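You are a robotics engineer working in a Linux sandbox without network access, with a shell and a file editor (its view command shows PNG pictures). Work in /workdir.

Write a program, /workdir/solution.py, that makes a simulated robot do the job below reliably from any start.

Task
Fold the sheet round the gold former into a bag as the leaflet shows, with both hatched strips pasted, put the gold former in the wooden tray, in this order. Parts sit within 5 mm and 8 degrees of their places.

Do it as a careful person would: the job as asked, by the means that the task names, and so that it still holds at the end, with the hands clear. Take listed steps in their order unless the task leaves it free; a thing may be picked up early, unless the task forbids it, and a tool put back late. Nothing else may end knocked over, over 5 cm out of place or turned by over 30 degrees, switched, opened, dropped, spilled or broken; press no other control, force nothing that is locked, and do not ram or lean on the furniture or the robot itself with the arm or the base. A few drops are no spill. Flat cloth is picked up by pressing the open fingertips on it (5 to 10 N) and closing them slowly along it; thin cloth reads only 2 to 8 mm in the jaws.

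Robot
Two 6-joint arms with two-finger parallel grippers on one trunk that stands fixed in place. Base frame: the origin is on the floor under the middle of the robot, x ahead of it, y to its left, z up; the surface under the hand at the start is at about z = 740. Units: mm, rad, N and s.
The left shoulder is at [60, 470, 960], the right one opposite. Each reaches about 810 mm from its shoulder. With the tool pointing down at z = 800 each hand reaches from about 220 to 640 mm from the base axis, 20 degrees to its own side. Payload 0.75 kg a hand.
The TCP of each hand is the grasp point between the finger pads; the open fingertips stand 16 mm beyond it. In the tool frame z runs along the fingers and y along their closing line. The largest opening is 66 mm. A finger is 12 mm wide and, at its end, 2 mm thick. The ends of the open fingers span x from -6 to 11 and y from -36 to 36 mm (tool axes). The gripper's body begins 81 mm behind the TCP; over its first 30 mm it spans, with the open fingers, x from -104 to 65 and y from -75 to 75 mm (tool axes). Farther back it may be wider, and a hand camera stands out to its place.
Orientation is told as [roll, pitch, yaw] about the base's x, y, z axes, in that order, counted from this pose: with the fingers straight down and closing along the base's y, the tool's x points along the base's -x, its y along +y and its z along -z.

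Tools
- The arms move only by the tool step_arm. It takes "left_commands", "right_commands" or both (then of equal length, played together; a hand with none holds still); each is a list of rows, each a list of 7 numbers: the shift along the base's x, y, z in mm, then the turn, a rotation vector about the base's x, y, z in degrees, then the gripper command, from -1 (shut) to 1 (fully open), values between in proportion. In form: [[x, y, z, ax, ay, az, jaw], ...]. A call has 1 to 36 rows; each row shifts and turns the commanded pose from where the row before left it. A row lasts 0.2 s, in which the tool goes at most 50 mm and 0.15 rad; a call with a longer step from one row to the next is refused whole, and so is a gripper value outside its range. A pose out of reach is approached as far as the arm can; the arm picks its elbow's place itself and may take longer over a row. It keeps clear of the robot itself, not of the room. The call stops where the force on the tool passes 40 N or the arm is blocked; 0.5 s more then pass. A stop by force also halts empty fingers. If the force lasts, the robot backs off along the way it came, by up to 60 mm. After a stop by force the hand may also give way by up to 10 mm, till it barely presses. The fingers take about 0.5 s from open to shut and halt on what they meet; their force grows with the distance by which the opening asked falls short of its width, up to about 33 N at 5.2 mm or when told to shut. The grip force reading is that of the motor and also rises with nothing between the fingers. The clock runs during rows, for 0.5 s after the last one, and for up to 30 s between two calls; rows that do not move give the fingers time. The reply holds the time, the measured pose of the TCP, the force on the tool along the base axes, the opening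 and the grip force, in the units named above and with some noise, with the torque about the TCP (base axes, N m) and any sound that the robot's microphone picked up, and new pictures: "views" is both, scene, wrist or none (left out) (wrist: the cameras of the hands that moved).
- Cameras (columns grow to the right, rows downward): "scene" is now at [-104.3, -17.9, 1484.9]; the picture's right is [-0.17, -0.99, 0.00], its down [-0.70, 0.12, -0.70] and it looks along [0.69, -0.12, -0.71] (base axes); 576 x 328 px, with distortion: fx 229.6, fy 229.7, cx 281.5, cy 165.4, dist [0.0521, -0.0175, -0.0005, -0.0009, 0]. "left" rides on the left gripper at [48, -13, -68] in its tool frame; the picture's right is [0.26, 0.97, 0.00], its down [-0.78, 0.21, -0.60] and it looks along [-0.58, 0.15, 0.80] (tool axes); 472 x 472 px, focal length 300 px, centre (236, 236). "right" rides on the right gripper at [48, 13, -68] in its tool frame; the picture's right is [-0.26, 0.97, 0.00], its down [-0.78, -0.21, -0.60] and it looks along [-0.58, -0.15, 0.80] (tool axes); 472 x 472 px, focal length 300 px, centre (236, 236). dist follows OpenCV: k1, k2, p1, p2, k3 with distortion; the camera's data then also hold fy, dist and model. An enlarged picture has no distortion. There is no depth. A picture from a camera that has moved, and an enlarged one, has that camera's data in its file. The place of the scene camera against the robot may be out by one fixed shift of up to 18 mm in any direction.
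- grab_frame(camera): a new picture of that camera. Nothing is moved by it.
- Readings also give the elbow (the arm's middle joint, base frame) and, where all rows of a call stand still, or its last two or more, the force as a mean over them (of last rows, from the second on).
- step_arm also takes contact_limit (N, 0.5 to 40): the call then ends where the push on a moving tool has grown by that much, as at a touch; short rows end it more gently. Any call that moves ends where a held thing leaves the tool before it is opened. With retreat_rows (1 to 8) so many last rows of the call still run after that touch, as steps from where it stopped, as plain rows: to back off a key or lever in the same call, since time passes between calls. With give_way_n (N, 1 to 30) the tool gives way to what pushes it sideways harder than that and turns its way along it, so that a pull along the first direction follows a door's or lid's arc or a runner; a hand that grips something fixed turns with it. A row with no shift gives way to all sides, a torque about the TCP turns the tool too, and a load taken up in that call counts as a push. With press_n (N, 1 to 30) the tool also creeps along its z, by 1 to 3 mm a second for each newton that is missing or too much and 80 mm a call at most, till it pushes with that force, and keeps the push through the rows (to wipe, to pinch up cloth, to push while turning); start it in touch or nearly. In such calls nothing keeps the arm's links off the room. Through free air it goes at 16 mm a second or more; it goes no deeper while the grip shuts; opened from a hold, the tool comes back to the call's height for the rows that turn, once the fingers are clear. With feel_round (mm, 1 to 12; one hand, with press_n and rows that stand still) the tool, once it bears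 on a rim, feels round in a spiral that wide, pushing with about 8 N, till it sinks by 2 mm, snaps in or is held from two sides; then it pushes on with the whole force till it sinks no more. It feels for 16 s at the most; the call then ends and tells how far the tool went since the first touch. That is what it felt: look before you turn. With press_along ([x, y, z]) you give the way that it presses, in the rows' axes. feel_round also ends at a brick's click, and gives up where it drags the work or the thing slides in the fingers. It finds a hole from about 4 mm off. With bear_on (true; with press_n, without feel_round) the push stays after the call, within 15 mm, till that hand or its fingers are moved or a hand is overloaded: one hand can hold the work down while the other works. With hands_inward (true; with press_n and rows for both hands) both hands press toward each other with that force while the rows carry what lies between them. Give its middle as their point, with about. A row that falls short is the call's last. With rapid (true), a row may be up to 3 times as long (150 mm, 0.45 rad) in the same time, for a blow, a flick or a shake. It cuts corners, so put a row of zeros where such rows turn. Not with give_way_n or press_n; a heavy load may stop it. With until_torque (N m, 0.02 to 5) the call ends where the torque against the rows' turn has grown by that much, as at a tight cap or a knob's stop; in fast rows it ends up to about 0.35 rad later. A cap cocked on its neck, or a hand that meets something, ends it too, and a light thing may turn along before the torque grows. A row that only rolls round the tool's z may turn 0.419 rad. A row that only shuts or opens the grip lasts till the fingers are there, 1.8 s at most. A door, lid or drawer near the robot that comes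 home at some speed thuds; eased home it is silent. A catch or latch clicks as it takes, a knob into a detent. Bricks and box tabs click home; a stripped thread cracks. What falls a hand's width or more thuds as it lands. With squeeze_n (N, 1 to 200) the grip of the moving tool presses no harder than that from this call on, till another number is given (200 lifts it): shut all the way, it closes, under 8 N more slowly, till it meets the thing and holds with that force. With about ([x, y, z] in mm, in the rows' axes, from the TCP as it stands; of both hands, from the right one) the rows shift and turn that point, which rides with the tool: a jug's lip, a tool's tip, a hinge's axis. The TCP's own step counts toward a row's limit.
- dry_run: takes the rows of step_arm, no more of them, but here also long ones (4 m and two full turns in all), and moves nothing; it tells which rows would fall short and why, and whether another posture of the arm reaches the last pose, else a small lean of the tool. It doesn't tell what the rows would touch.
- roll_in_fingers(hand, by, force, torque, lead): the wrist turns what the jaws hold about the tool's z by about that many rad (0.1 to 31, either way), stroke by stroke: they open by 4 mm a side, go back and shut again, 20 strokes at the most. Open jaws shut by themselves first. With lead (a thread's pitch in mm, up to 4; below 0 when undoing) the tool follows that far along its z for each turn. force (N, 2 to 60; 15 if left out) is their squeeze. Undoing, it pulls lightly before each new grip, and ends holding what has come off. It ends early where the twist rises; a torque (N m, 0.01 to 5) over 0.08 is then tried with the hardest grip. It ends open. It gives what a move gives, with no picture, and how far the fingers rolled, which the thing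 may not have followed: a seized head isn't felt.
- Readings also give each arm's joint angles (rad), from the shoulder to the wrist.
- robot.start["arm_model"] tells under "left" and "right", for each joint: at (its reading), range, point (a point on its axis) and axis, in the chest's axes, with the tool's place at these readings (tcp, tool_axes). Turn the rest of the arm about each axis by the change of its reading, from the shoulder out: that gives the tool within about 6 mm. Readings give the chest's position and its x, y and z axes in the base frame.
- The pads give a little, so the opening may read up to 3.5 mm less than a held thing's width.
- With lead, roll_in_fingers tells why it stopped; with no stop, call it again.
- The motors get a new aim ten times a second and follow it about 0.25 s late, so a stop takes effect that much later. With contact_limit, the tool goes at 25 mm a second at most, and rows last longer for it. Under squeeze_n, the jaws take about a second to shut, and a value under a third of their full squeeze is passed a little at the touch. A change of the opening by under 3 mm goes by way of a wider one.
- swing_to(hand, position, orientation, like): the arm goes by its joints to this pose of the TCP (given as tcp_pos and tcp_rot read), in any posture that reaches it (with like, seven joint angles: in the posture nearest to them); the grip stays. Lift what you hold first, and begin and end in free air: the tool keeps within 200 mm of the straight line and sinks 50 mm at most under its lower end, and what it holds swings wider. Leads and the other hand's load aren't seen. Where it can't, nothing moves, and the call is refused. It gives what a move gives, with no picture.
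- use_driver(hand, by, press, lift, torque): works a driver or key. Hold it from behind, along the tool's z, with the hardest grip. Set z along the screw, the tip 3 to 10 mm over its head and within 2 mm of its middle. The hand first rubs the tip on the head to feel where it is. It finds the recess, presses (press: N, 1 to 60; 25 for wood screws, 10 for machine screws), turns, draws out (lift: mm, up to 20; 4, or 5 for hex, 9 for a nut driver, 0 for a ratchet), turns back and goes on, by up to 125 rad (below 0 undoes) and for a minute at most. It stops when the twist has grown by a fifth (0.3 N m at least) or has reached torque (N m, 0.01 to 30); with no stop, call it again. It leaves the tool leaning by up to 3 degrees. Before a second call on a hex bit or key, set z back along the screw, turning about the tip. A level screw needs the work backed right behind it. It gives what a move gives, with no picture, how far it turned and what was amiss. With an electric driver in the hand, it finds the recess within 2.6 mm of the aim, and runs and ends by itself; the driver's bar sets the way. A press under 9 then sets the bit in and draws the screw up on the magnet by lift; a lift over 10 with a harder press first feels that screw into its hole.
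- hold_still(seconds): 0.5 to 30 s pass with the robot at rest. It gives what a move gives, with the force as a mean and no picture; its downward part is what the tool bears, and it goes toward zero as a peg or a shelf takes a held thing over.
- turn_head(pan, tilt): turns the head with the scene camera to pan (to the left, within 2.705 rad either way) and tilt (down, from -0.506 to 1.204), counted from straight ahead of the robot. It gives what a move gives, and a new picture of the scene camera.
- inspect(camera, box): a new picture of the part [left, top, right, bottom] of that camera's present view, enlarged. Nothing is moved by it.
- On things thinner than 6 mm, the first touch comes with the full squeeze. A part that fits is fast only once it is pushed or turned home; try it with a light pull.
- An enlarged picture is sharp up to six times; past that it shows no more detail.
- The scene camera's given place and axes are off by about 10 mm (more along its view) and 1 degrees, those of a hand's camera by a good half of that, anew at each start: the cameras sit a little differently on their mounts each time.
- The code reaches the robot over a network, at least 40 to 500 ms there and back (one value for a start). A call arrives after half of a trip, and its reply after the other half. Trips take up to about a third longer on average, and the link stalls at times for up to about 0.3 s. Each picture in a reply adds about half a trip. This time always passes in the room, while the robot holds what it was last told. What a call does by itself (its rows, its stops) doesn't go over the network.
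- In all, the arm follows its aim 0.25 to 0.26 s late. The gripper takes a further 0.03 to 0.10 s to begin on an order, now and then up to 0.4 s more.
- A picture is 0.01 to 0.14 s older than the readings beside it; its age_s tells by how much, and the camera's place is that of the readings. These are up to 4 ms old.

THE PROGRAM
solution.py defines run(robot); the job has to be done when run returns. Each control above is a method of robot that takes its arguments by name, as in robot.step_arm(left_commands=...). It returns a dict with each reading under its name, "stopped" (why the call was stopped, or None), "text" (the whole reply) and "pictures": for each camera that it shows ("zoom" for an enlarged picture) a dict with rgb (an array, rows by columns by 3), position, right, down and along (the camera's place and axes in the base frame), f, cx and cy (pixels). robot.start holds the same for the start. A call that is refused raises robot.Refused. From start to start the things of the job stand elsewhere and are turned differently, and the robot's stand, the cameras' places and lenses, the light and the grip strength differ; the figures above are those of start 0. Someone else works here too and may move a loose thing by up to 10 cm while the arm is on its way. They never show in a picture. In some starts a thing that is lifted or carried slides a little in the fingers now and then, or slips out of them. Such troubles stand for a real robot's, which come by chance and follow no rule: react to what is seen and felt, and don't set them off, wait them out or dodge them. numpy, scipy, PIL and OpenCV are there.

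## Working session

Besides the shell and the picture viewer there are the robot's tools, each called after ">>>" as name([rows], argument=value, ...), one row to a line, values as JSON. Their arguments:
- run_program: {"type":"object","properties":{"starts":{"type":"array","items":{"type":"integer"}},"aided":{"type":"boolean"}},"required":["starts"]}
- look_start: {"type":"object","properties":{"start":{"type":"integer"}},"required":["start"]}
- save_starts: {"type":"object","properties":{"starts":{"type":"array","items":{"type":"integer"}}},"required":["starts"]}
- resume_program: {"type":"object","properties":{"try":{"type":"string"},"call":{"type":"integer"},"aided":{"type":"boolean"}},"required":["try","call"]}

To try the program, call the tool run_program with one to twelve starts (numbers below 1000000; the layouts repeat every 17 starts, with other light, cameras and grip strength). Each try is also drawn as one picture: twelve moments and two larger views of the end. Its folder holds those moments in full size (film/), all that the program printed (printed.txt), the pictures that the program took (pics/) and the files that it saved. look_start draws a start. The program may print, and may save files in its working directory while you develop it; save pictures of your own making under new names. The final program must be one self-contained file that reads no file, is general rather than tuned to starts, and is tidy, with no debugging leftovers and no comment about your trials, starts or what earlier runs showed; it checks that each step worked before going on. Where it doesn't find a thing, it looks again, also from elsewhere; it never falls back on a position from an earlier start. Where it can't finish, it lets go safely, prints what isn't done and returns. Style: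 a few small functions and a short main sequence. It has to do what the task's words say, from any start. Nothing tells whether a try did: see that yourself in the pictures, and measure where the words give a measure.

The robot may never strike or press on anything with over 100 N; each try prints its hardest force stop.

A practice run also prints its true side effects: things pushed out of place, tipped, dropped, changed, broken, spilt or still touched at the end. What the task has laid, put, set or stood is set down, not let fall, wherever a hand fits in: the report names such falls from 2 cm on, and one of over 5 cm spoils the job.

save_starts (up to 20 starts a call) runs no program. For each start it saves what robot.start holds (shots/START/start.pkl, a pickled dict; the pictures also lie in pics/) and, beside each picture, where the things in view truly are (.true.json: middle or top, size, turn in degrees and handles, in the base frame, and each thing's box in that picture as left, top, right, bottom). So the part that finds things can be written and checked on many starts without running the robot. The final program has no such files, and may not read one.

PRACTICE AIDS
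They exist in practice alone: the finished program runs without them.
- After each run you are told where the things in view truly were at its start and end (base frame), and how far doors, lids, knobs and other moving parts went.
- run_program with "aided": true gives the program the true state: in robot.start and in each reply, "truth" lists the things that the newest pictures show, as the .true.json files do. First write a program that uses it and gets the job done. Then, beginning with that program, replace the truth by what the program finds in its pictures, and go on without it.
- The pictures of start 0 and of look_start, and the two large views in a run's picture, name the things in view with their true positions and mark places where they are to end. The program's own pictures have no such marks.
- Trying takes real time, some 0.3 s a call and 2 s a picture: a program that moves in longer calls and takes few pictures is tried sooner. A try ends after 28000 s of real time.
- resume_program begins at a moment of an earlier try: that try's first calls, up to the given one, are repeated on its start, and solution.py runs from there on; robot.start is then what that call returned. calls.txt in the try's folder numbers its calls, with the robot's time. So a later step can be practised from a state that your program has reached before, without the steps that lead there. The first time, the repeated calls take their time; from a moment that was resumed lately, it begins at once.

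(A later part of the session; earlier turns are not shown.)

```bash
cd /workdir; cat src/end.py
```

```text
# ---------------------------------------------------------------- the tube's end: tucks in, points down, bottom up

END = np.array([-80.0, 0, 25])
BRACES = [Stroke([(126, 0, 80), (126, 0, 27)], 180, tilt, 180, 55, TCP) for tilt in (33, 27)]


class Brace:
    """The right hand holds the former by its handle. Its readings tell where the work yields to."""

    def __init__(self, bench, model):
        self.bench, self.arm = bench, bench.right
        take_handle(bench, self.arm, [stroke.at(bench.work) for stroke in BRACES], model, bench.work)
        p, r = self.arm.pose(point=TCP)
        self.marks = (WORK.place(bench.work, [END, (126, 0, 25)]) - p) @ r
        self.posture, self.rise = self.arm.aim, 0.0
        self.against(None, 0)

    def track(self):
        if self.arm.width < 20:
            raise Trouble('the handle has slipped out of the fingers')
        end, handle = carried(self.arm.pose(point=TCP), self.marks)
        u = unit((handle - end)[:2])
        self.bench.work[:3] = *end[:2] - END[0] * u, np.arctan2(u[1], u[0])
        self.rise = np.clip(handle[2] - TABLE - 26, 0, 4)

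    def against(self, way, force, down=0.0, **options):
        """Runs a way of the left hand that pushes along the former with this force, while the right one answers it."""
        bench, left = self.bench, self.bench.left
        left.push, self.arm.push = bench.toward(force, 0, -down), bench.toward(-0.9 * force, 0, -3 - 2 * self.rise)
        paths = {left: left.line(*way.poses(), point=way.point, **options)} if way else {}
        bench.rig.play({**paths, self.arm: [self.posture]}, free=False, ease=not (force or down))
        self.track()


def take_handle(bench, arm, ways, model, state):
    """Shuts a hand on the former's handle at the second pose of one of the ways."""
    way = ways[bench.approach(arm, ways)]
    bench.confirm(model, state)
    bench.follow(arm, way[1:2], within=1.5)
    if not 22 < bench.grip(arm, 0) < 33:
        raise Trouble('the hand has missed the handle')


def flap_strokes(flap, roll, nearer):
    """The blade lays a flap over by its far end, bears on it close to its crease, and draws back for a look."""
    s, heading, tilt, view = 1 if flap in (L_TUCK, L_POINT) else -1, 0, 55, (-138, 0, 24)
    if flap in (L_TUCK, R_TUCK):
        lay = [(-130, 0, 66), (-101, 68, 66), (-101, 68, 24), (-98.5, 43, 24), (-90, 35, 24), (-83, 32, 24),
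               (-100, 43, 24)]
        crease, heading, tilt = [(u, 45.5 + nearer, 24) for u in (-92, -80, -78, -102)], -8 * s, 50
    elif flap in (L_POINT, R_POINT):
        lay = [(-130, 0, 64), (-112, 25, 64), (-100, 25, 62), (-98, 25, 50), (-92, 25, 45)]
        crease = [(u, 25, 46.7 - 0.65 * s + nearer) for u in (-88, -81.5, -79.5, -104)]
    else:
        lay = [(-142, 0, 35), (-142, 0, 15), (-140, 0, 3), (-118, 0, 3), (-114, 0, 14), (-104, 0, 25)]
        crease, view = [(u, 0, 31) for u in (-93, -83, -81, -105)], (-130, 40 * np.sign(roll), 50)
    places = np.array(lay + crease + [(-126, 0.6 * crease[3][1], crease[3][2] + 6), view]) * [1, s, 1]
    return Stroke(places, np.r_[[0] * len(lay), [heading] * 3, 0, 0, 0], tilt, roll, OPEN, blade(roll))


def blade_reach(roll):
    """The outermost poses of all strokes at the tube's end."""
    keys = np.array([(-130, 0, 66, 0, 55), (-101, 68, 24, 0, 50), (-80, 45, 24, -8, 50), (-126, 27, 30, 0, 50),
                     (-140, 0, 3, 0, 55), (-130, 40 * np.sign(roll), 50, 0, 55), (-126, -27, 30, 0, 50),
                     (-101, -68, 24, 0, 50), (-80, -45, 24, 8, 50), (-80, -25, 47, 0, 55)])
    return Stroke(keys[:, :3], keys[:, 3], keys[:, 4], roll, OPEN, blade(roll))


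BLADE_ROLLS = (-90, 90)
# For each flap the force that sets it, and the least angle (degrees) at which it must stay.
PRESSES = {L_TUCK: (17, 63), R_TUCK: (17, 63), L_POINT: (21, 63), R_POINT: (23, 63), BOTTOM: (14, 80)}


def hooks(start, end, v):
    """One finger of the open hand comes down on the former behind the bag's mouth; the other stays above the bag."""
    keys = (start - 12, 78), (start, 60), (start, 48), (end - 15, 48)
    places = [(u, v, z) for u, z in keys]
    return [Stroke(places, heading, tilt, -12, OPEN, (8, -33.4, 16)) for heading, tilt in ((80, 45), (72, 38))]


def end_needs(bench):
    def in_sight(stations):
        sight = bench.eye.whole.pos - carried(frame(stations), END[None])[:, 0]
        return 3 * (23 - 41 * (sight * frame(stations)[1][..., 0]).sum(1) / sight[:, 2])
    room, lane = bench.room, np.vstack([footprint(bench.work), box((-255, -190), (-51, 51), (1, 50))])
    return [lambda s: 100 * (-np.sin(s[:, YAW]) - 0.5), lambda s: s[:, X] - 318, in_sight,
            lambda s: 3 * room.clearance(lane, s), lambda s: 0.5 * room.inset((-185, -75, 0), s),
            partial(room.best, bench.right, BRACES), partial(room.best, bench.left, hooks(87, -86, -25)),
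            partial(room.best, bench.left, [*map(blade_reach, BLADE_ROLLS)]), partial(paste_room, bench, 'bottom')]


def fold_flap(bench, flap, roll, nearer, force):
    """Folds one flap of the end and returns the angle (degrees) at which it stays."""
    stroke, left, brace = flap_strokes(flap, roll, nearer), bench.left, bench.brace
    bench.follow(left, stroke.at(bench.work)[:3], step=12, within=1.5)
    bench.follow(left, stroke.at(bench.work)[3:-6], step=5, free=False)
    brace.track()
    way = stroke.at(bench.work)
    bench.follow(left, way[-6:-4], step=5, free=False, ease=False)
    brace.against(way[-4:-3], force, down=2)
    print('   tip', (left.pose(point=np.array(blade(roll)))[0] - bench.at(0, 0, 0)) @ rz(bench.work[YAW]), 'end z', carried(brace.arm.pose(point=TCP), brace.marks)[:, 2] - 765, 'F', left.force @ rz(bench.work[YAW]), brace.arm.force @ rz(bench.work[YAW]), nearer, force)  # DBG
    if flap == BOTTOM:
        bench.robot.hold_still(seconds=6)
    brace.against(way[-3:-2], 0)
    bench.follow(left, stroke.at(bench.work)[-2:])
    bench.work[flap] = np.radians(84)
    if flap == BOTTOM:
        bench.work[[L_TUCK, R_TUCK, L_POINT, R_POINT, BOTTOM]] = np.pi / 2
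    fit = Fit(bench.hand_view(left), WORK, bench.work, 0, 0.02, 4, bench.at(*END)).refine((16, 8, 5, 3))
    bench.work[flap] = fit.scan(flap, np.radians(np.arange(0, 91 if flap == BOTTOM else 85, 6)))
    show(fit, f'flap{flap}'); tell(bench, f'seen {57.3 * bench.work[flap]:.0f}')  # DBG
    return np.degrees(bench.work[flap])


def fold_flaps(bench, flaps):
    """Folds those of some flaps that still stand open, in their order, each again and harder if it springs back."""
    roll = BLADE_ROLLS[bench.approach(bench.left, [blade_reach(roll).at(bench.work) for roll in BLADE_ROLLS])]
    for flap in flaps:
        force, enough = PRESSES[flap]
        angles = (fold_flap(bench, flap, roll, nearer, force + more) for nearer, more in ((0, 0), (1.5, 3), (-1, 4)))
        if np.degrees(bench.work[flap]) <= enough and not any(angle > enough for angle in angles):
            raise Trouble('a flap springs back')
    bench.park(bench.left)


def close_bottom(bench):
    """The bottom strip is pasted only now, so that its paste is fresh when the flap comes up."""
    paste(bench, 'bottom')
    fold_flaps(bench, [BOTTOM])


def drive_mouth(bench, start, end, v):
    """A fingertip slides along the former's top and drives the bag's mouth before it. Returns how far it got.

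    Both arms are led by a force that grows as the fingertip lags; else they would rise, and the bag would jam.
    """
    left, brace, u = bench.left, bench.brace, bench.toward(*U)
    ways = [stroke.at(bench.work) for stroke in hooks(start, end, v)]
    way = ways[bench.approach(left, ways)]
    bench.follow(left, way[1:2], within=1.5)
    bench.follow(left, way[2:3], step=4, free=False, ease=False)
    brace.against(way[2:3], 0, down=4)
    way, aim, reached = way[2:3], start, start
    way.places[0, 2] = left.pose(point=way.point)[0][2]
    with suppress(Trouble):
        while reached > end and reached - aim < 24:
            force = 11 + np.clip(reached - aim, 0, 11)
            aim, way.places = aim - 6, way.places - 6 * u
            brace.against(way, -force, down=np.interp(aim, (-50, 0), (4 + 0.4 * force, 4)), step=4)
            reached = (left.pose(point=way.point)[0] - bench.at(0, 0, 0)) @ u
            F = rz(bench.work[YAW]); print('   ', round(aim), (left.pose(point=way.point)[0] - bench.at(0, 0, 0)) @ F, carried(brace.arm.pose(point=TCP), brace.marks)[:, 2] - 765, left.force @ F, brace.arm.force @ F)  # DBG
    back = left.pose(point=way.point)[0] + 5 * u
    brace.against(Way(back + [0 * Z, 20 * Z], way.turns[[0, 0]], OPEN, way.point), 0)
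    tell(bench, 'off', way.point)  # DBG
    return reached


def push_bag_off(bench):
    """The push begins beside the right hand and ends on the middle line, where it does not cock the bag."""
    for _ in range(6):
        bench.park(bench.left)
        mouth = find_mouth(bench)
        if mouth < -72:
            return
        if mouth > 58:
            mouth = drive_mouth(bench, min(mouth + 5, 88), 58, -25)
        if mouth <= 58:
            drive_mouth(bench, mouth + 8, -86, 1.5)
    raise Trouble('the bag does not come off the former')


# ---------------------------------------------------------------- the former into the tray

def handle_grip(u, heading, tilt, roll):
    """Down to the handle and up with it. The former's far end is raised more, as it may droop in the fingers."""
    return Stroke([(u, 0, z) for z in (80, 34, 68)], heading, tilt + np.r_[0, 0, 5 if heading else -5], roll, 55, TCP)


GRIPS = [handle_grip(u, heading, tilt, roll) for tilt in (10, 20, 0, 27, 35)
         for u, heading, roll in ((110, 180, 0), (115, 180, 180), (120, 0, 0)) if heading or tilt < 25]
MIDDLE = 33.7  # of the former with its handle, along u
PAD = np.array([3.0, 0, 6])  # what is held turns about this point of the tool
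EXTRA_HEIGHTS = np.array([0, 40, 80, 120])


def carry_ways(start, end):
    """Ways that take the former by the handle and carry it from one station to another, turning late or early."""
    share = np.r_[np.linspace(0, 1, 19), 1]
    a, b = (s[:2] + MIDDLE * rz(s[YAW])[:2, 0] for s in (start, end))
    for lateness in (2, 1, 0.6):
        yaws = start[YAW] + wrap(end[YAW] - start[YAW]) * share ** lateness
        stations = np.c_[a + np.outer(share, b - a) - MIDDLE * rz(yaws)[:, :2, 0], yaws]
        for stroke in GRIPS:
            way, last = stroke.riding(stations), stroke.at(end)
            way.places[-1], way.turns[-1] = last.places[1] + 4 * Z, last.turns[1]
            yield way


def best_carry(bench, start, ends):
    """Merit, arm, way and end of the best carry to one of some stations: it has room, and can be taken higher."""
    def merit(arm, way):
        room = bench.room.rate(arm, way + EXTRA_HEIGHTS[:, None, None] * Z, 1)[:, -1]
        return min(room[0], 5) + 0.5 * np.sum(room[1:] > 0)
    options = [(arm, way, end) for end in ends for way in carry_ways(start, end) for arm in bench.arms[::-1]]
    return max(((merit(*o[:2]), *o) for o in options), key=lambda o: o[0])


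def headroom(bench, arm, block):
    """How far the former, whose corners lay so in the tool's axes when it was gripped, now hangs above the table."""
    def support(slide, droop):
        image, pixels = np.zeros(view.light.shape, np.uint8), view.project(carried((p - slide * Z, r @ ry(droop)), block))
        cv2.fillConvexPoly(image, cv2.convexHull(np.round(pixels).astype(np.int32)), 1)
        return votes[image > 0].sum() - 8 * slide - 600 * abs(droop)
    p, r = arm.pose(point=PAD)
    view = bench.eye.look(p + r @ block.mean(0), 640)
    votes = np.where(view.gold, 1, np.where(view.dark, 0, -1))
    slide, droop = max(product(range(0, 25, 4), np.radians(np.arange(-54, 55, 1.5))), key=lambda o: support(*o))
    t = bench.robot.truth.get('gold former'); print('   hang', slide, round(droop * 57.3), round(support(slide, droop)), round(carried((p - slide * Z, r @ ry(droop)), block)[:, 2].min() - TABLE), t and (t['tilt'], t['foot_top_z'][0] - 740), p); np.savez_compressed(f'v{bench.robot.n}_hang.npz', rgb=view.rgb, position=view.pos, right=view.axes[:, 0], down=view.axes[:, 1], along=view.axes[:, 2], f=view.f, cx=view.centre[0] + .5, cy=view.centre[1] + .5, state=np.vstack([p, r, block]))  # DBG
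    if arm.width < 20 or slide > 12:
        raise Trouble('the former has slipped in the fingers')
    return carried((p - slide * Z, r @ ry(droop)), block)[:, 2].min() - TABLE


def carry_former(bench, former, ends):
    """Carries the former in short legs, and the higher the more it droops. On trouble it goes back to its place."""
    _, arm, way, end = best_carry(bench, former, ends)
    take_handle(bench, arm, [way], FORMER, former)
    p, r = arm.pose(point=PAD)
    block, passed, extra = (FORMER.corners(bench.confirm(FORMER, former, within=16).state)[:8] - p) @ r, 3, 0
    try:
        for stop in range(3, len(way.places), 3):
            bench.follow(arm, way[passed - 1:stop] + extra * Z, step=12)
            passed = stop
            while (lack := 30 - headroom(bench, arm, block)) > 0 and extra < EXTRA_HEIGHTS[-1]:
                bench.follow(arm, way[stop - 1:stop] + (extra + lack + 8) * Z)
                extra += lack + 8
        bench.confirm_tray()
    except Trouble:
        bench.follow(arm, way[passed - 1:1:-1] + extra * Z, free=False)
        bench.follow(arm, way[1:2] + 8 * Z, step=4, free=False)
        raise
    bench.follow(arm, way[-1:], step=4, free=False)
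    bench.grip(arm, 50)
    bench.park()
    bench.confirm(FORMER, end, within=18)


def put_former_in_tray(bench):
    """Where no hand can go all the way, the former is first set down at a better place."""
    tray, former = bench.room.tray, bench.search('former', FORMER, bench.work[:3]).state
    ends = [np.r_[tray[:2] - MIDDLE * rz(yaw)[:2, 0], yaw] for yaw in (tray[YAW] + np.pi, tray[YAW])]
    if best_carry(bench, former, ends)[0] < 3:
        stops = former + box((0, -50, 50), (-30, -70, 0), (0, -0.4, 0.4))
        shape = np.vstack([box(np.linspace(-77, 93, 6), (-49, 49), (1,)), HANDLE])
        stop = max(stops[bench.room.clearance(shape, stops) > 12], default=former,
                   key=lambda s: min(best_carry(bench, former, [s])[0], best_carry(bench, s, ends)[0]))
        carry_former(bench, former, [stop])
        former = bench.search('former', FORMER, stop).state
    carry_former(bench, former, ends)
```

```bash
cd /workdir; cat src/head.py src/base.py src/arm.py src/room.py
```

```text
"""Folds the scored sheet round the gold former into a pasted bag, then puts the former in the wooden tray.

The arms are soft and their readings are off, so they are first gauged against the cameras. All places come from
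pictures, by laying wire models on their edges. Units are mm, rad and N unless a docstring says degrees.
"""
from contextlib import suppress
from functools import partial
from itertools import product

import cv2
import numpy as np
from scipy.spatial import cKDTree
from scipy.spatial.distance import cdist
from scipy.spatial.transform import Rotation

TABLE = 740.0
SHOULDER = {'left': np.array([60.0, 470.0, 960.0]), 'right': np.array([60.0, -470.0, 960.0])}
SENSE = {'left': -1.0, 'right': 1.0}
UPPER, UPPER_BEND, FORE, HAND = 305.9, 0.196, 300.0, 200.0
LIMITS = np.array([[-3.054, 3.054], [-1.815, 1.221], [0.035, 3.106], [-3.054, 3.054], [-1.832, 2.199], [-3.054, 3.054]])
DOWN = np.diag([-1.0, 1.0, -1.0])
FLANGE = np.array([[0.0, 0, 1], [0, 1, 0], [-1, 0, 0]])
U, Z = np.array([1.0, 0.0, 0.0]), np.array([0.0, 0.0, 1.0])


class Trouble(Exception):
    """A step that could not be done."""


# ---------------------------------------------------------------- kinematics, for one pose or for arrays of them

def rot(v):
    return Rotation.from_rotvec(v).as_matrix()


def rotvec(m):
    return Rotation.from_matrix(m).as_rotvec()


def about(axis, angle):
    m, i, j = np.zeros(np.shape(angle) + (3, 3)), (axis + 1) % 3, (axis + 2) % 3
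    m[..., axis, axis], m[..., j, i], m[..., i, j] = 1, np.sin(angle), -np.sin(angle)
    m[..., i, i] = m[..., j, j] = np.cos(angle)
    return m


rx, ry, rz = (partial(about, axis) for axis in range(3))


def unit(v):
    v = np.asarray(v, float)
    return v / np.linalg.norm(v)


def wrap(a):
    return (a + np.pi) % (2 * np.pi) - np.pi


def links(side, q):
    """Elbow, wrist, and the axes of the arm's plane, of the rolled forearm and of the tool."""
    s, q = SENSE[side], np.moveaxis(q, -1, 0)
    plane = rz(s * q[0])
    elbow = SHOULDER[side] + UPPER * (plane @ ry(q[1] + UPPER_BEND))[..., 2]
    forearm = plane @ ry(q[1] + q[2] - np.pi / 2) @ rx(s * q[3])
    return elbow, elbow + FORE * forearm[..., 0], plane, forearm, forearm @ ry(q[4]) @ rx(s * q[5]) @ FLANGE


def forward(side, q):
    _, wrist, _, _, r = links(side, q)
    return wrist + HAND * r[..., 2], r


def joint_axes(side, q):
    """A point on each joint's axis (the last one is the TCP), and the axes."""
    s, (elbow, wrist, plane, forearm, r) = SENSE[side], links(side, q)
    shoulder = np.broadcast_to(SHOULDER[side], elbow.shape)
    return (np.stack([shoulder, shoulder, elbow, wrist, wrist, wrist + HAND * r[..., 2]], -2),
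            np.stack([s * plane[..., 2], plane[..., 1], plane[..., 1], s * forearm[..., 0], forearm[..., 1],
                      s * r[..., 2]], -2))


def inverse(side, p, r, bend=1.0):
    """Joint angles for a tool pose, with the wrist bent one way (1) or the other (-1); NaN if it is too far."""
    s, w = SENSE[side], p - HAND * r[..., 2] - SHOULDER[side]
    d = np.linalg.norm(w, axis=-1)
    d = np.where((d > 50) & (d < UPPER + FORE - 1), d, np.nan)
    bearing, rise = np.arctan2(w[..., 1], w[..., 0]), np.arcsin(w[..., 2] / d)
    lean = np.pi / 2 - rise - np.arccos((UPPER ** 2 + d * d - FORE ** 2) / (2 * UPPER * d))
    dip = np.arccos((FORE ** 2 + d * d - UPPER ** 2) / (2 * FORE * d)) - rise
    m = np.moveaxis(np.swapaxes(rz(bearing) @ ry(dip), -1, -2) @ r @ FLANGE.T, (-2, -1), (0, 1))
    return np.stack([s * bearing, lean - UPPER_BEND, dip + np.pi / 2 - lean + UPPER_BEND,
                     s * np.arctan2(bend * m[1, 0], -bend * m[2, 0]), bend * np.arccos(np.clip(m[0, 0], -1, 1)),
                     s * np.arctan2(bend * m[0, 1], bend * m[0, 2])], -1)


def gravity(side, q):
    """The torque (N m) that the arm's own weight puts on each joint."""
    at, axes = joint_axes(side, q)
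    torque = np.zeros(np.shape(q))
    for n, mass, share in ((2, 0.79, 0.7), (3, 0.73, 0.63), (5, 0.72, 0.48)):
        lever = (1 - share) * at[..., n - 1:n, :] + share * at[..., n:n + 1, :] - at[..., :n, :]
        torque[..., :n] += mass * 9.81e-3 * (lever[..., 0] * axes[..., :n, 1] - lever[..., 1] * axes[..., :n, 0])
    return torque


def leeway(q):
    """How far (rad) a posture is from the joints' ends, from a straight elbow and from a straight wrist."""
    ends = np.minimum(q - LIMITS[:, 0], LIMITS[:, 1] - q).min(-1)
    return np.nan_to_num(np.min([ends, q[..., 2] - 0.36, np.abs(q[..., 4]) - 0.14], 0) - 0.03, nan=-1)


def read_pose(reply, side):
    return (np.array(reply[side + '_tcp_pos'], float),
            Rotation.from_euler('xyz', reply[side + '_tcp_rot']).as_matrix() @ DOWN)


def read_joints(reply, side):
    return np.delete(np.array(reply[side + '_joint angles'], float), 2)


# ---------------------------------------------------------------- the arms

TCP, TIP = np.zeros(3), np.array([0.0, 0.0, 16.0])
SAG = np.array([0, 3.4, 2.0, 11, 4, 0]) * 1e-3
FRICTION = np.array([3.0, 10.0, 7.5, 3.0, 4.2, 4.2]) * 1e-3
LOAD_FRICTION = np.array([0, 1.45, 0, 0, 0, 0]) * 1e-3
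SOFTNESS = np.array([4, 3.85, 4, 11, 12, 40]) * 1e-3


def swing(*postures):
    """Joint path through postures, straight in the joints."""
    path = []
    for q0, q1 in zip(postures, postures[1:]):
        n = int(np.ceil(max(np.linalg.norm((q1 - q0) * [14, 14, 10, 7.5, 7.5, 7]), 1)))
        path += [q0 + (q1 - q0) * k / n for k in range(1, n + 1)]
    return path


class Arm:
    """One arm: maps true tool poses to joint readings, and leads the command by the joints' sag and friction."""

    def __init__(self, side, reply):
        self.side = side
        self.errors = np.zeros(13)  # joint zero errors, flex under load, turn and shift of the camera on its mount
        self.sent = read_pose(reply, side)
        self.read(reply)
        self.aim = self.q
        self.jaw = self.width
        self.push = np.zeros(3)  # the force (N) that the fingertips are to put on what they touch
        view, (p, r) = View(reply['pictures'][side]), self.sent
        self.mount = (view.pos - p) @ r, r.T @ view.axes
        self.sense = np.zeros(6)  # the way that each joint last went
        self.lag = np.zeros(12)  # bias and extra friction of the joints, learned as the arm moves
        self.doubt = np.diag(np.r_[[0.003] * 6, 0.25 * FRICTION] ** 2)

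    def read(self, reply):
        joints = read_joints(reply, self.side)
        q = inverse(self.side, *read_pose(reply, self.side), np.copysign(1, joints[4]))
        self.q = q if np.abs(q - joints).max() < 0.05 else joints
        self.width = reply[self.side + '_width']
        self.force = np.array(reply[self.side + '_wrist_force'], float)  # DBG

    def slip(self, q, errors):
        return errors[:6] + errors[6] * gravity(self.side, q)

    def pose(self, q=None, point=TIP, errors=None):
        q = self.q if q is None else q
        p, r = forward(self.side, q + self.slip(q, self.errors if errors is None else errors))
        return p + r @ point, r

    def camera(self, q, errors):
        """Place and axes of the hand camera; without joint readings, in the tool's axes."""
        p, r = (TCP, np.eye(3)) if q is None else self.pose(q, TCP, errors)
        return p + r @ (self.mount[0] + errors[10:]), r @ rot(errors[7:10]) @ self.mount[1]

    def bearing(self, place):
        d = place[..., :2] - SHOULDER[self.side][:2]
        return np.degrees(np.arctan2(d[..., 1], d[..., 0]))

    def solve(self, p, r, point=TIP, bend=None):
        """Joint readings that truly put this point of the tool at p; NaN where the arm has no leeway."""
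        q = inverse(self.side, p - r @ point, r, bend or np.sign(self.aim[4]))
        q = wrap(q - self.slip(q, self.errors))
        return np.where(leeway(q)[..., None] > 0, q, np.nan)

    def line(self, *poses, point=TIP, step=8.0, turn=0.09):
        """Joint path through (place, orientation) pairs on straight lines."""
        path, (p0, r0) = [], self.pose(self.aim, point)
        for p1, r1 in poses:
            spin = rotvec(r1 @ r0.T)
            n = int(np.ceil(max(np.linalg.norm(p1 - p0) / step, np.linalg.norm(spin) / turn, 1)))
            path += [self.solve(p0 + (p1 - p0) * k / n, rot(spin * k / n) @ r0, point) for k in range(1, n + 1)]
            p0, r0 = p1, r1
        if not np.abs(np.diff([self.aim] + path, axis=0)).max() < 1.0:
            raise Trouble(f'the {self.side} arm does not reach {np.round(p0)}')
        return path

    def rows(self, path, ease):
        """Rows that lead each joint by its friction. With ease the lead is dropped at the end, so nothing creeps on."""
        rows, held, sense = [], self.aim.copy(), np.zeros(6)
        for q in path + path[-1:] * 2:
            going = np.abs(q - held) > 0.12 * FRICTION
            sense[going], held[going] = np.sign(q - held)[going], q[going]
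            rows += self.rows_to(q, sense)
        self.aim, self.sense = path[-1], sense
        return rows + (self.rows_to(self.aim, 0) if ease else [])

    def rows_to(self, q, sense):
        load, (at, axes) = gravity(self.side, q), joint_axes(self.side, q)
        lead = sense * (FRICTION + LOAD_FRICTION * np.abs(load) + self.lag[6:]) - SAG * load - self.lag[:6]
        p, r = forward(self.side, q + lead + SOFTNESS * (np.cross(axes, at[5] - at) @ self.push) / 1000)
        shift, spin = p - self.sent[0], rotvec(r @ self.sent[1].T)
        n = int(max(np.linalg.norm(shift) / 49, np.linalg.norm(spin) / 0.147)) + 1
        self.sent = p, r
        return [[*(shift / n).tolist(), *np.degrees(spin / n).tolist(), self.jaw_command()]] * n

    def jaw_command(self):
        return float(np.clip(self.jaw / 33 - 1, -1, 1))

    def learn(self, before):
        """Kalman update of the lag model from where a free move came to rest."""
        travel = np.abs(self.q - before)
        moved = (self.sense != 0) & (travel > 0.003)
        h = np.hstack([np.eye(6), -np.diag(self.sense)])[moved]
        fresh = 0.35 + min(1.0, 2 * travel.max())
        self.doubt += np.diag((fresh * np.r_[[0.0015] * 6, 0.05 * FRICTION]) ** 2)
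        gain = self.doubt @ h.T @ np.linalg.inv(h @ self.doubt @ h.T + 0.001 ** 2 * np.eye(len(h)))
        self.lag += gain @ np.clip(self.q - self.aim, -0.01, 0.01)[moved]
        self.lag = np.clip(self.lag, np.r_[[-0.015] * 6, -0.5 * FRICTION], np.r_[[0.015] * 6, FRICTION])
        self.doubt -= gain @ h @ self.doubt


class Rig:
    """Both arms and the calls that move them."""

    def __init__(self, robot):
        self.robot = robot
        self.left, self.right = Arm('left', robot.start), Arm('right', robot.start)

    def set_posture(self, arm, q):
        """Lets the robot take a posture by its joints; the commanded pose is then known exactly."""
        p, r = forward(arm.side, q)
        arm.read(self.robot.swing_to(hand=arm.side, position=p.tolist(), like=np.insert(q, 2, 0).tolist(),
                                     orientation=Rotation.from_matrix(r @ DOWN).as_euler('xyz').tolist()))
        arm.sent, arm.aim = (p, r), arm.q

    def play(self, paths, free=True, ease=True, **options):
        """Runs joint paths, given by arm, together. free says that they end touching nothing."""
        before = {arm: arm.q for arm in paths}
        rows = {arm: arm.rows(path, ease) for arm, path in paths.items()}
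        count = max(map(len, rows.values()))
        for r in rows.values():
            r += [[0.0] * 6 + r[-1][6:]] * (count - len(r))
        for part in np.array_split(np.arange(count), (count + 35) // 36):
            commands = {arm.side + '_commands': [r[k] for k in part] for arm, r in rows.items()}
            reply = self.robot.step_arm(**commands, **options)
            self.left.read(reply)
            self.right.read(reply)
            if reply['stopped']:
                for arm in paths:
                    arm.sent, arm.aim = read_pose(reply, arm.side), arm.q
                raise Trouble(reply['stopped'])
        for arm in paths:
            if np.abs(arm.q - arm.aim).max() > 0.2:
                self.set_posture(arm, arm.q)
                raise Trouble(f'the {arm.side} arm left its path')
            if free:
                arm.learn(before[arm])
                arm.aim = arm.q
        return reply

    def move(self, arm, *poses, point=TIP, step=8.0, turn=0.09, within=None, **options):
        """Moves on straight lines; with within, corrects the end until the point is that near (mm)."""
        reply = self.play({arm: arm.line(*poses, point=point, step=step, turn=turn)}, **options)
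        for _ in range(2 if within else 0):
            if np.linalg.norm(arm.pose(point=point)[0] - poses[-1][0]) > within:
                reply = self.play({arm: arm.line(poses[-1], point=point)}, **options)
        return reply

    def grip(self, arm, opening, **options):
        arm.jaw = opening
        arm.read(self.robot.step_arm(**{arm.side + '_commands': [[0.0] * 6 + [arm.jaw_command()]] * 5}, **options))
        return arm.width


def hand(heading, tilt, roll=0.0):
    """Tool orientation (degrees): the fingers lean from straight down toward heading, rolled about their own axis."""
    return rz(np.radians(heading)) @ ry(-np.radians(tilt)) @ rz(np.radians(roll)) @ DOWN


# ---------------------------------------------------------------- keeping clear

OPEN = 66.0
HAND_BODY = np.vstack([box((-18, 25), np.linspace(-76, 76, 7), (-73, -100)),
                       box((45, 65), (-25, 0, 25), (-66, -111)),
                       box((-115, -85, -55), (-25, 0, 25), (-93, -140)),
                       box((-30, 30), (0,), (-130, -165, -200, -230)),
                       box((-15, 15), (-28, 28), (-130, -165, -200, -230))])
FINGER_BODY = np.vstack([box((-4, 10), (1,), (16,)), box((-7, 12), (5,), (7,)), box((-9, 15), (9,), (-1,)),
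                         box((-12, 17), (3, 13), (-10,)), box((-26, 31), (6, 27), (-45,))])
DECK_FRONT, DECK_TOP = 180.0, 842.0
HOLDER_INSET = 220.0  # how far the holder stands behind the table's front edge


def hand_points(jaw):
    finger = FINGER_BODY + [0, jaw / 2, 0]
    return np.vstack([finger, finger * [1, -1, 1], HAND_BODY])


def carried(pose, points):
    """Points that ride with a pose, or with each of an array of poses."""
    return pose[0][..., None, :] + points @ np.swapaxes(pose[1], -1, -2)


def frame(station):
    """The pose of a thing that lies on the table at x, y and yaw."""
    return station[..., :3] * [1, 1, 0] + TABLE * Z, rz(station[..., YAW])


def outside(*gaps):
    """Distance from a body, given how far each point lies beyond each of its bounds."""
    gaps = np.array(gaps)
    return np.sqrt((np.maximum(gaps, 0) ** 2).sum(0)) + np.minimum(gaps.max(0), 0)


class Way:
    """The poses that one point of a hand runs through in the base frame, with the jaws at some opening."""

    def __init__(self, places, turns, jaw, point):
        self.places, self.turns, self.jaw, self.point = places, turns, jaw, point

    def __getitem__(self, part):
        return Way(self.places[part], self.turns[part], self.jaw, self.point)

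    def __add__(self, shift):
        return Way(self.places + shift, self.turns, self.jaw, self.point)

    def poses(self):
        return zip(self.places, self.turns)


class Stroke:
    """A way in the axes of the work. Heading, tilt and roll hold for all of its places, or are given for each."""

    def __init__(self, places, heading, tilt, roll=0, jaw=OPEN, point=TIP):
        self.places, self.jaw, self.point = np.array(places, float), jaw, np.array(point, float)
        self.turns = np.broadcast_to(hand(heading, tilt, roll), (len(self.places), 3, 3))

    def at(self, station):
        base = frame(station)
        return Way(carried(base, self.places), base[1][..., None, :, :] @ self.turns, self.jaw, self.point)

    def riding(self, stations):
        """The way at the first of a row of stations, whose end then goes along with the work to the others."""
        way = self.at(stations)
        return Way(np.concatenate([way.places[..., 0, :-1, :], way.places[..., -1, :]], -2),
                   np.concatenate([way.turns[..., 0, :-1, :, :], way.turns[..., -1, :, :]], -3), self.jaw, self.point)


class Room:
    """What stands round the work: holder with bottle, tray, the leaflet and other things at the back."""

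    def __init__(self):
        self.holder = self.tray = np.array([-500.0, 0, 0])  # out of the way until they have been seen
        self.seat = self.holder  # where the left hand has found the bottle in the holder
        self.back = 540.0

    def gaps(self, points, floor=5):
        """Distance of each point from the nearest of these things, with the tray filled up to floor."""
        x, y, z = np.moveaxis(points - TABLE * Z, -1, 0)
        across = np.hypot(x - self.holder[0], y - self.holder[1])
        local = np.abs((points[..., :2] - self.tray[:2]) @ rz(self.tray[2])[:2, :2])
        rim = outside(local[..., 0] - 142, local[..., 1] - 72)
        return np.min([outside(across - 40, z - 7), outside(across - 29, z - 74), outside(across - 22, z - 144),
                       outside(np.abs(rim) - 3, z - 20), outside(rim, z - floor),
                       outside(self.back + 0.3 * z - x, -60 - y, z - 280), outside(self.back + 130 - x, z - 180),
                       outside(x - DECK_FRONT, z + TABLE - DECK_TOP)], axis=0)

    def hand_gap(self, arm, q, jaw):
        """Distance of a hand from these things and from the robot's deck, and of its body from the table."""
        shape = hand_points(jaw)
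        points, read = carried(arm.pose(q, TCP), shape), carried(forward(arm.side, q), shape)
        deck = outside(read[..., 0] - DECK_FRONT, read[..., 2] - DECK_TOP)
        table = np.where(shape[:, 2] < -50, points[..., 2] - TABLE, np.inf)
        return np.min([self.gaps(points), deck, table], axis=(0, -1))

    def rate(self, arm, way, bend):
        """How comfortably (mm of room, the joints' leeway counted alike) an arm gets as far as each pose of a way."""
        q = arm.solve(way.places, way.turns, way.point, bend)
        smooth = np.logical_and.accumulate((np.abs(np.diff(q, axis=-2, prepend=q[..., :1, :])) < 1.6).all(-1), -1)
        room, q = np.full(smooth.shape, -99.0), q[smooth]
        room[smooth] = np.minimum(100 * leeway(q), self.hand_gap(arm, q, way.jaw))
        return np.minimum.accumulate(room, -1)

    def best(self, arm, strokes, stations):
        """The room that an arm has for the best of several strokes, at each of an array of stations of the work."""
        return np.max([self.rate(arm, s.at(stations), bend)[..., -1] for s in strokes for bend in (1, -1)], 0)

    def inset(self, point, stations):
        """How far a point of the work lies behind the table's front edge."""
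        return carried(frame(stations), np.array([point]))[..., 0, X] - self.holder[X] + HOLDER_INSET

    def clearance(self, shape, stations):
        gaps = self.gaps(carried(frame(stations), shape), floor=20)
        return np.minimum(gaps.min(-1), self.inset((15, 0, 0), stations) - 35)


def raised(arm, q, height):
    """The posture q with its wrist lifted to a height, and drawn in where it would be out of reach."""
    wrist = links(arm.side, q)[1] - SHOULDER[arm.side]
    wrist[2] = max(wrist[2], height - SHOULDER[arm.side][2])
    far = np.linalg.norm(wrist[:2])
    wrist[:2] *= np.clip(far, 240, np.sqrt(560 ** 2 - wrist[2] ** 2)) / far
    return np.r_[inverse(arm.side, SHOULDER[arm.side] + wrist - HAND * Z, DOWN)[:3], q[3:]]
```

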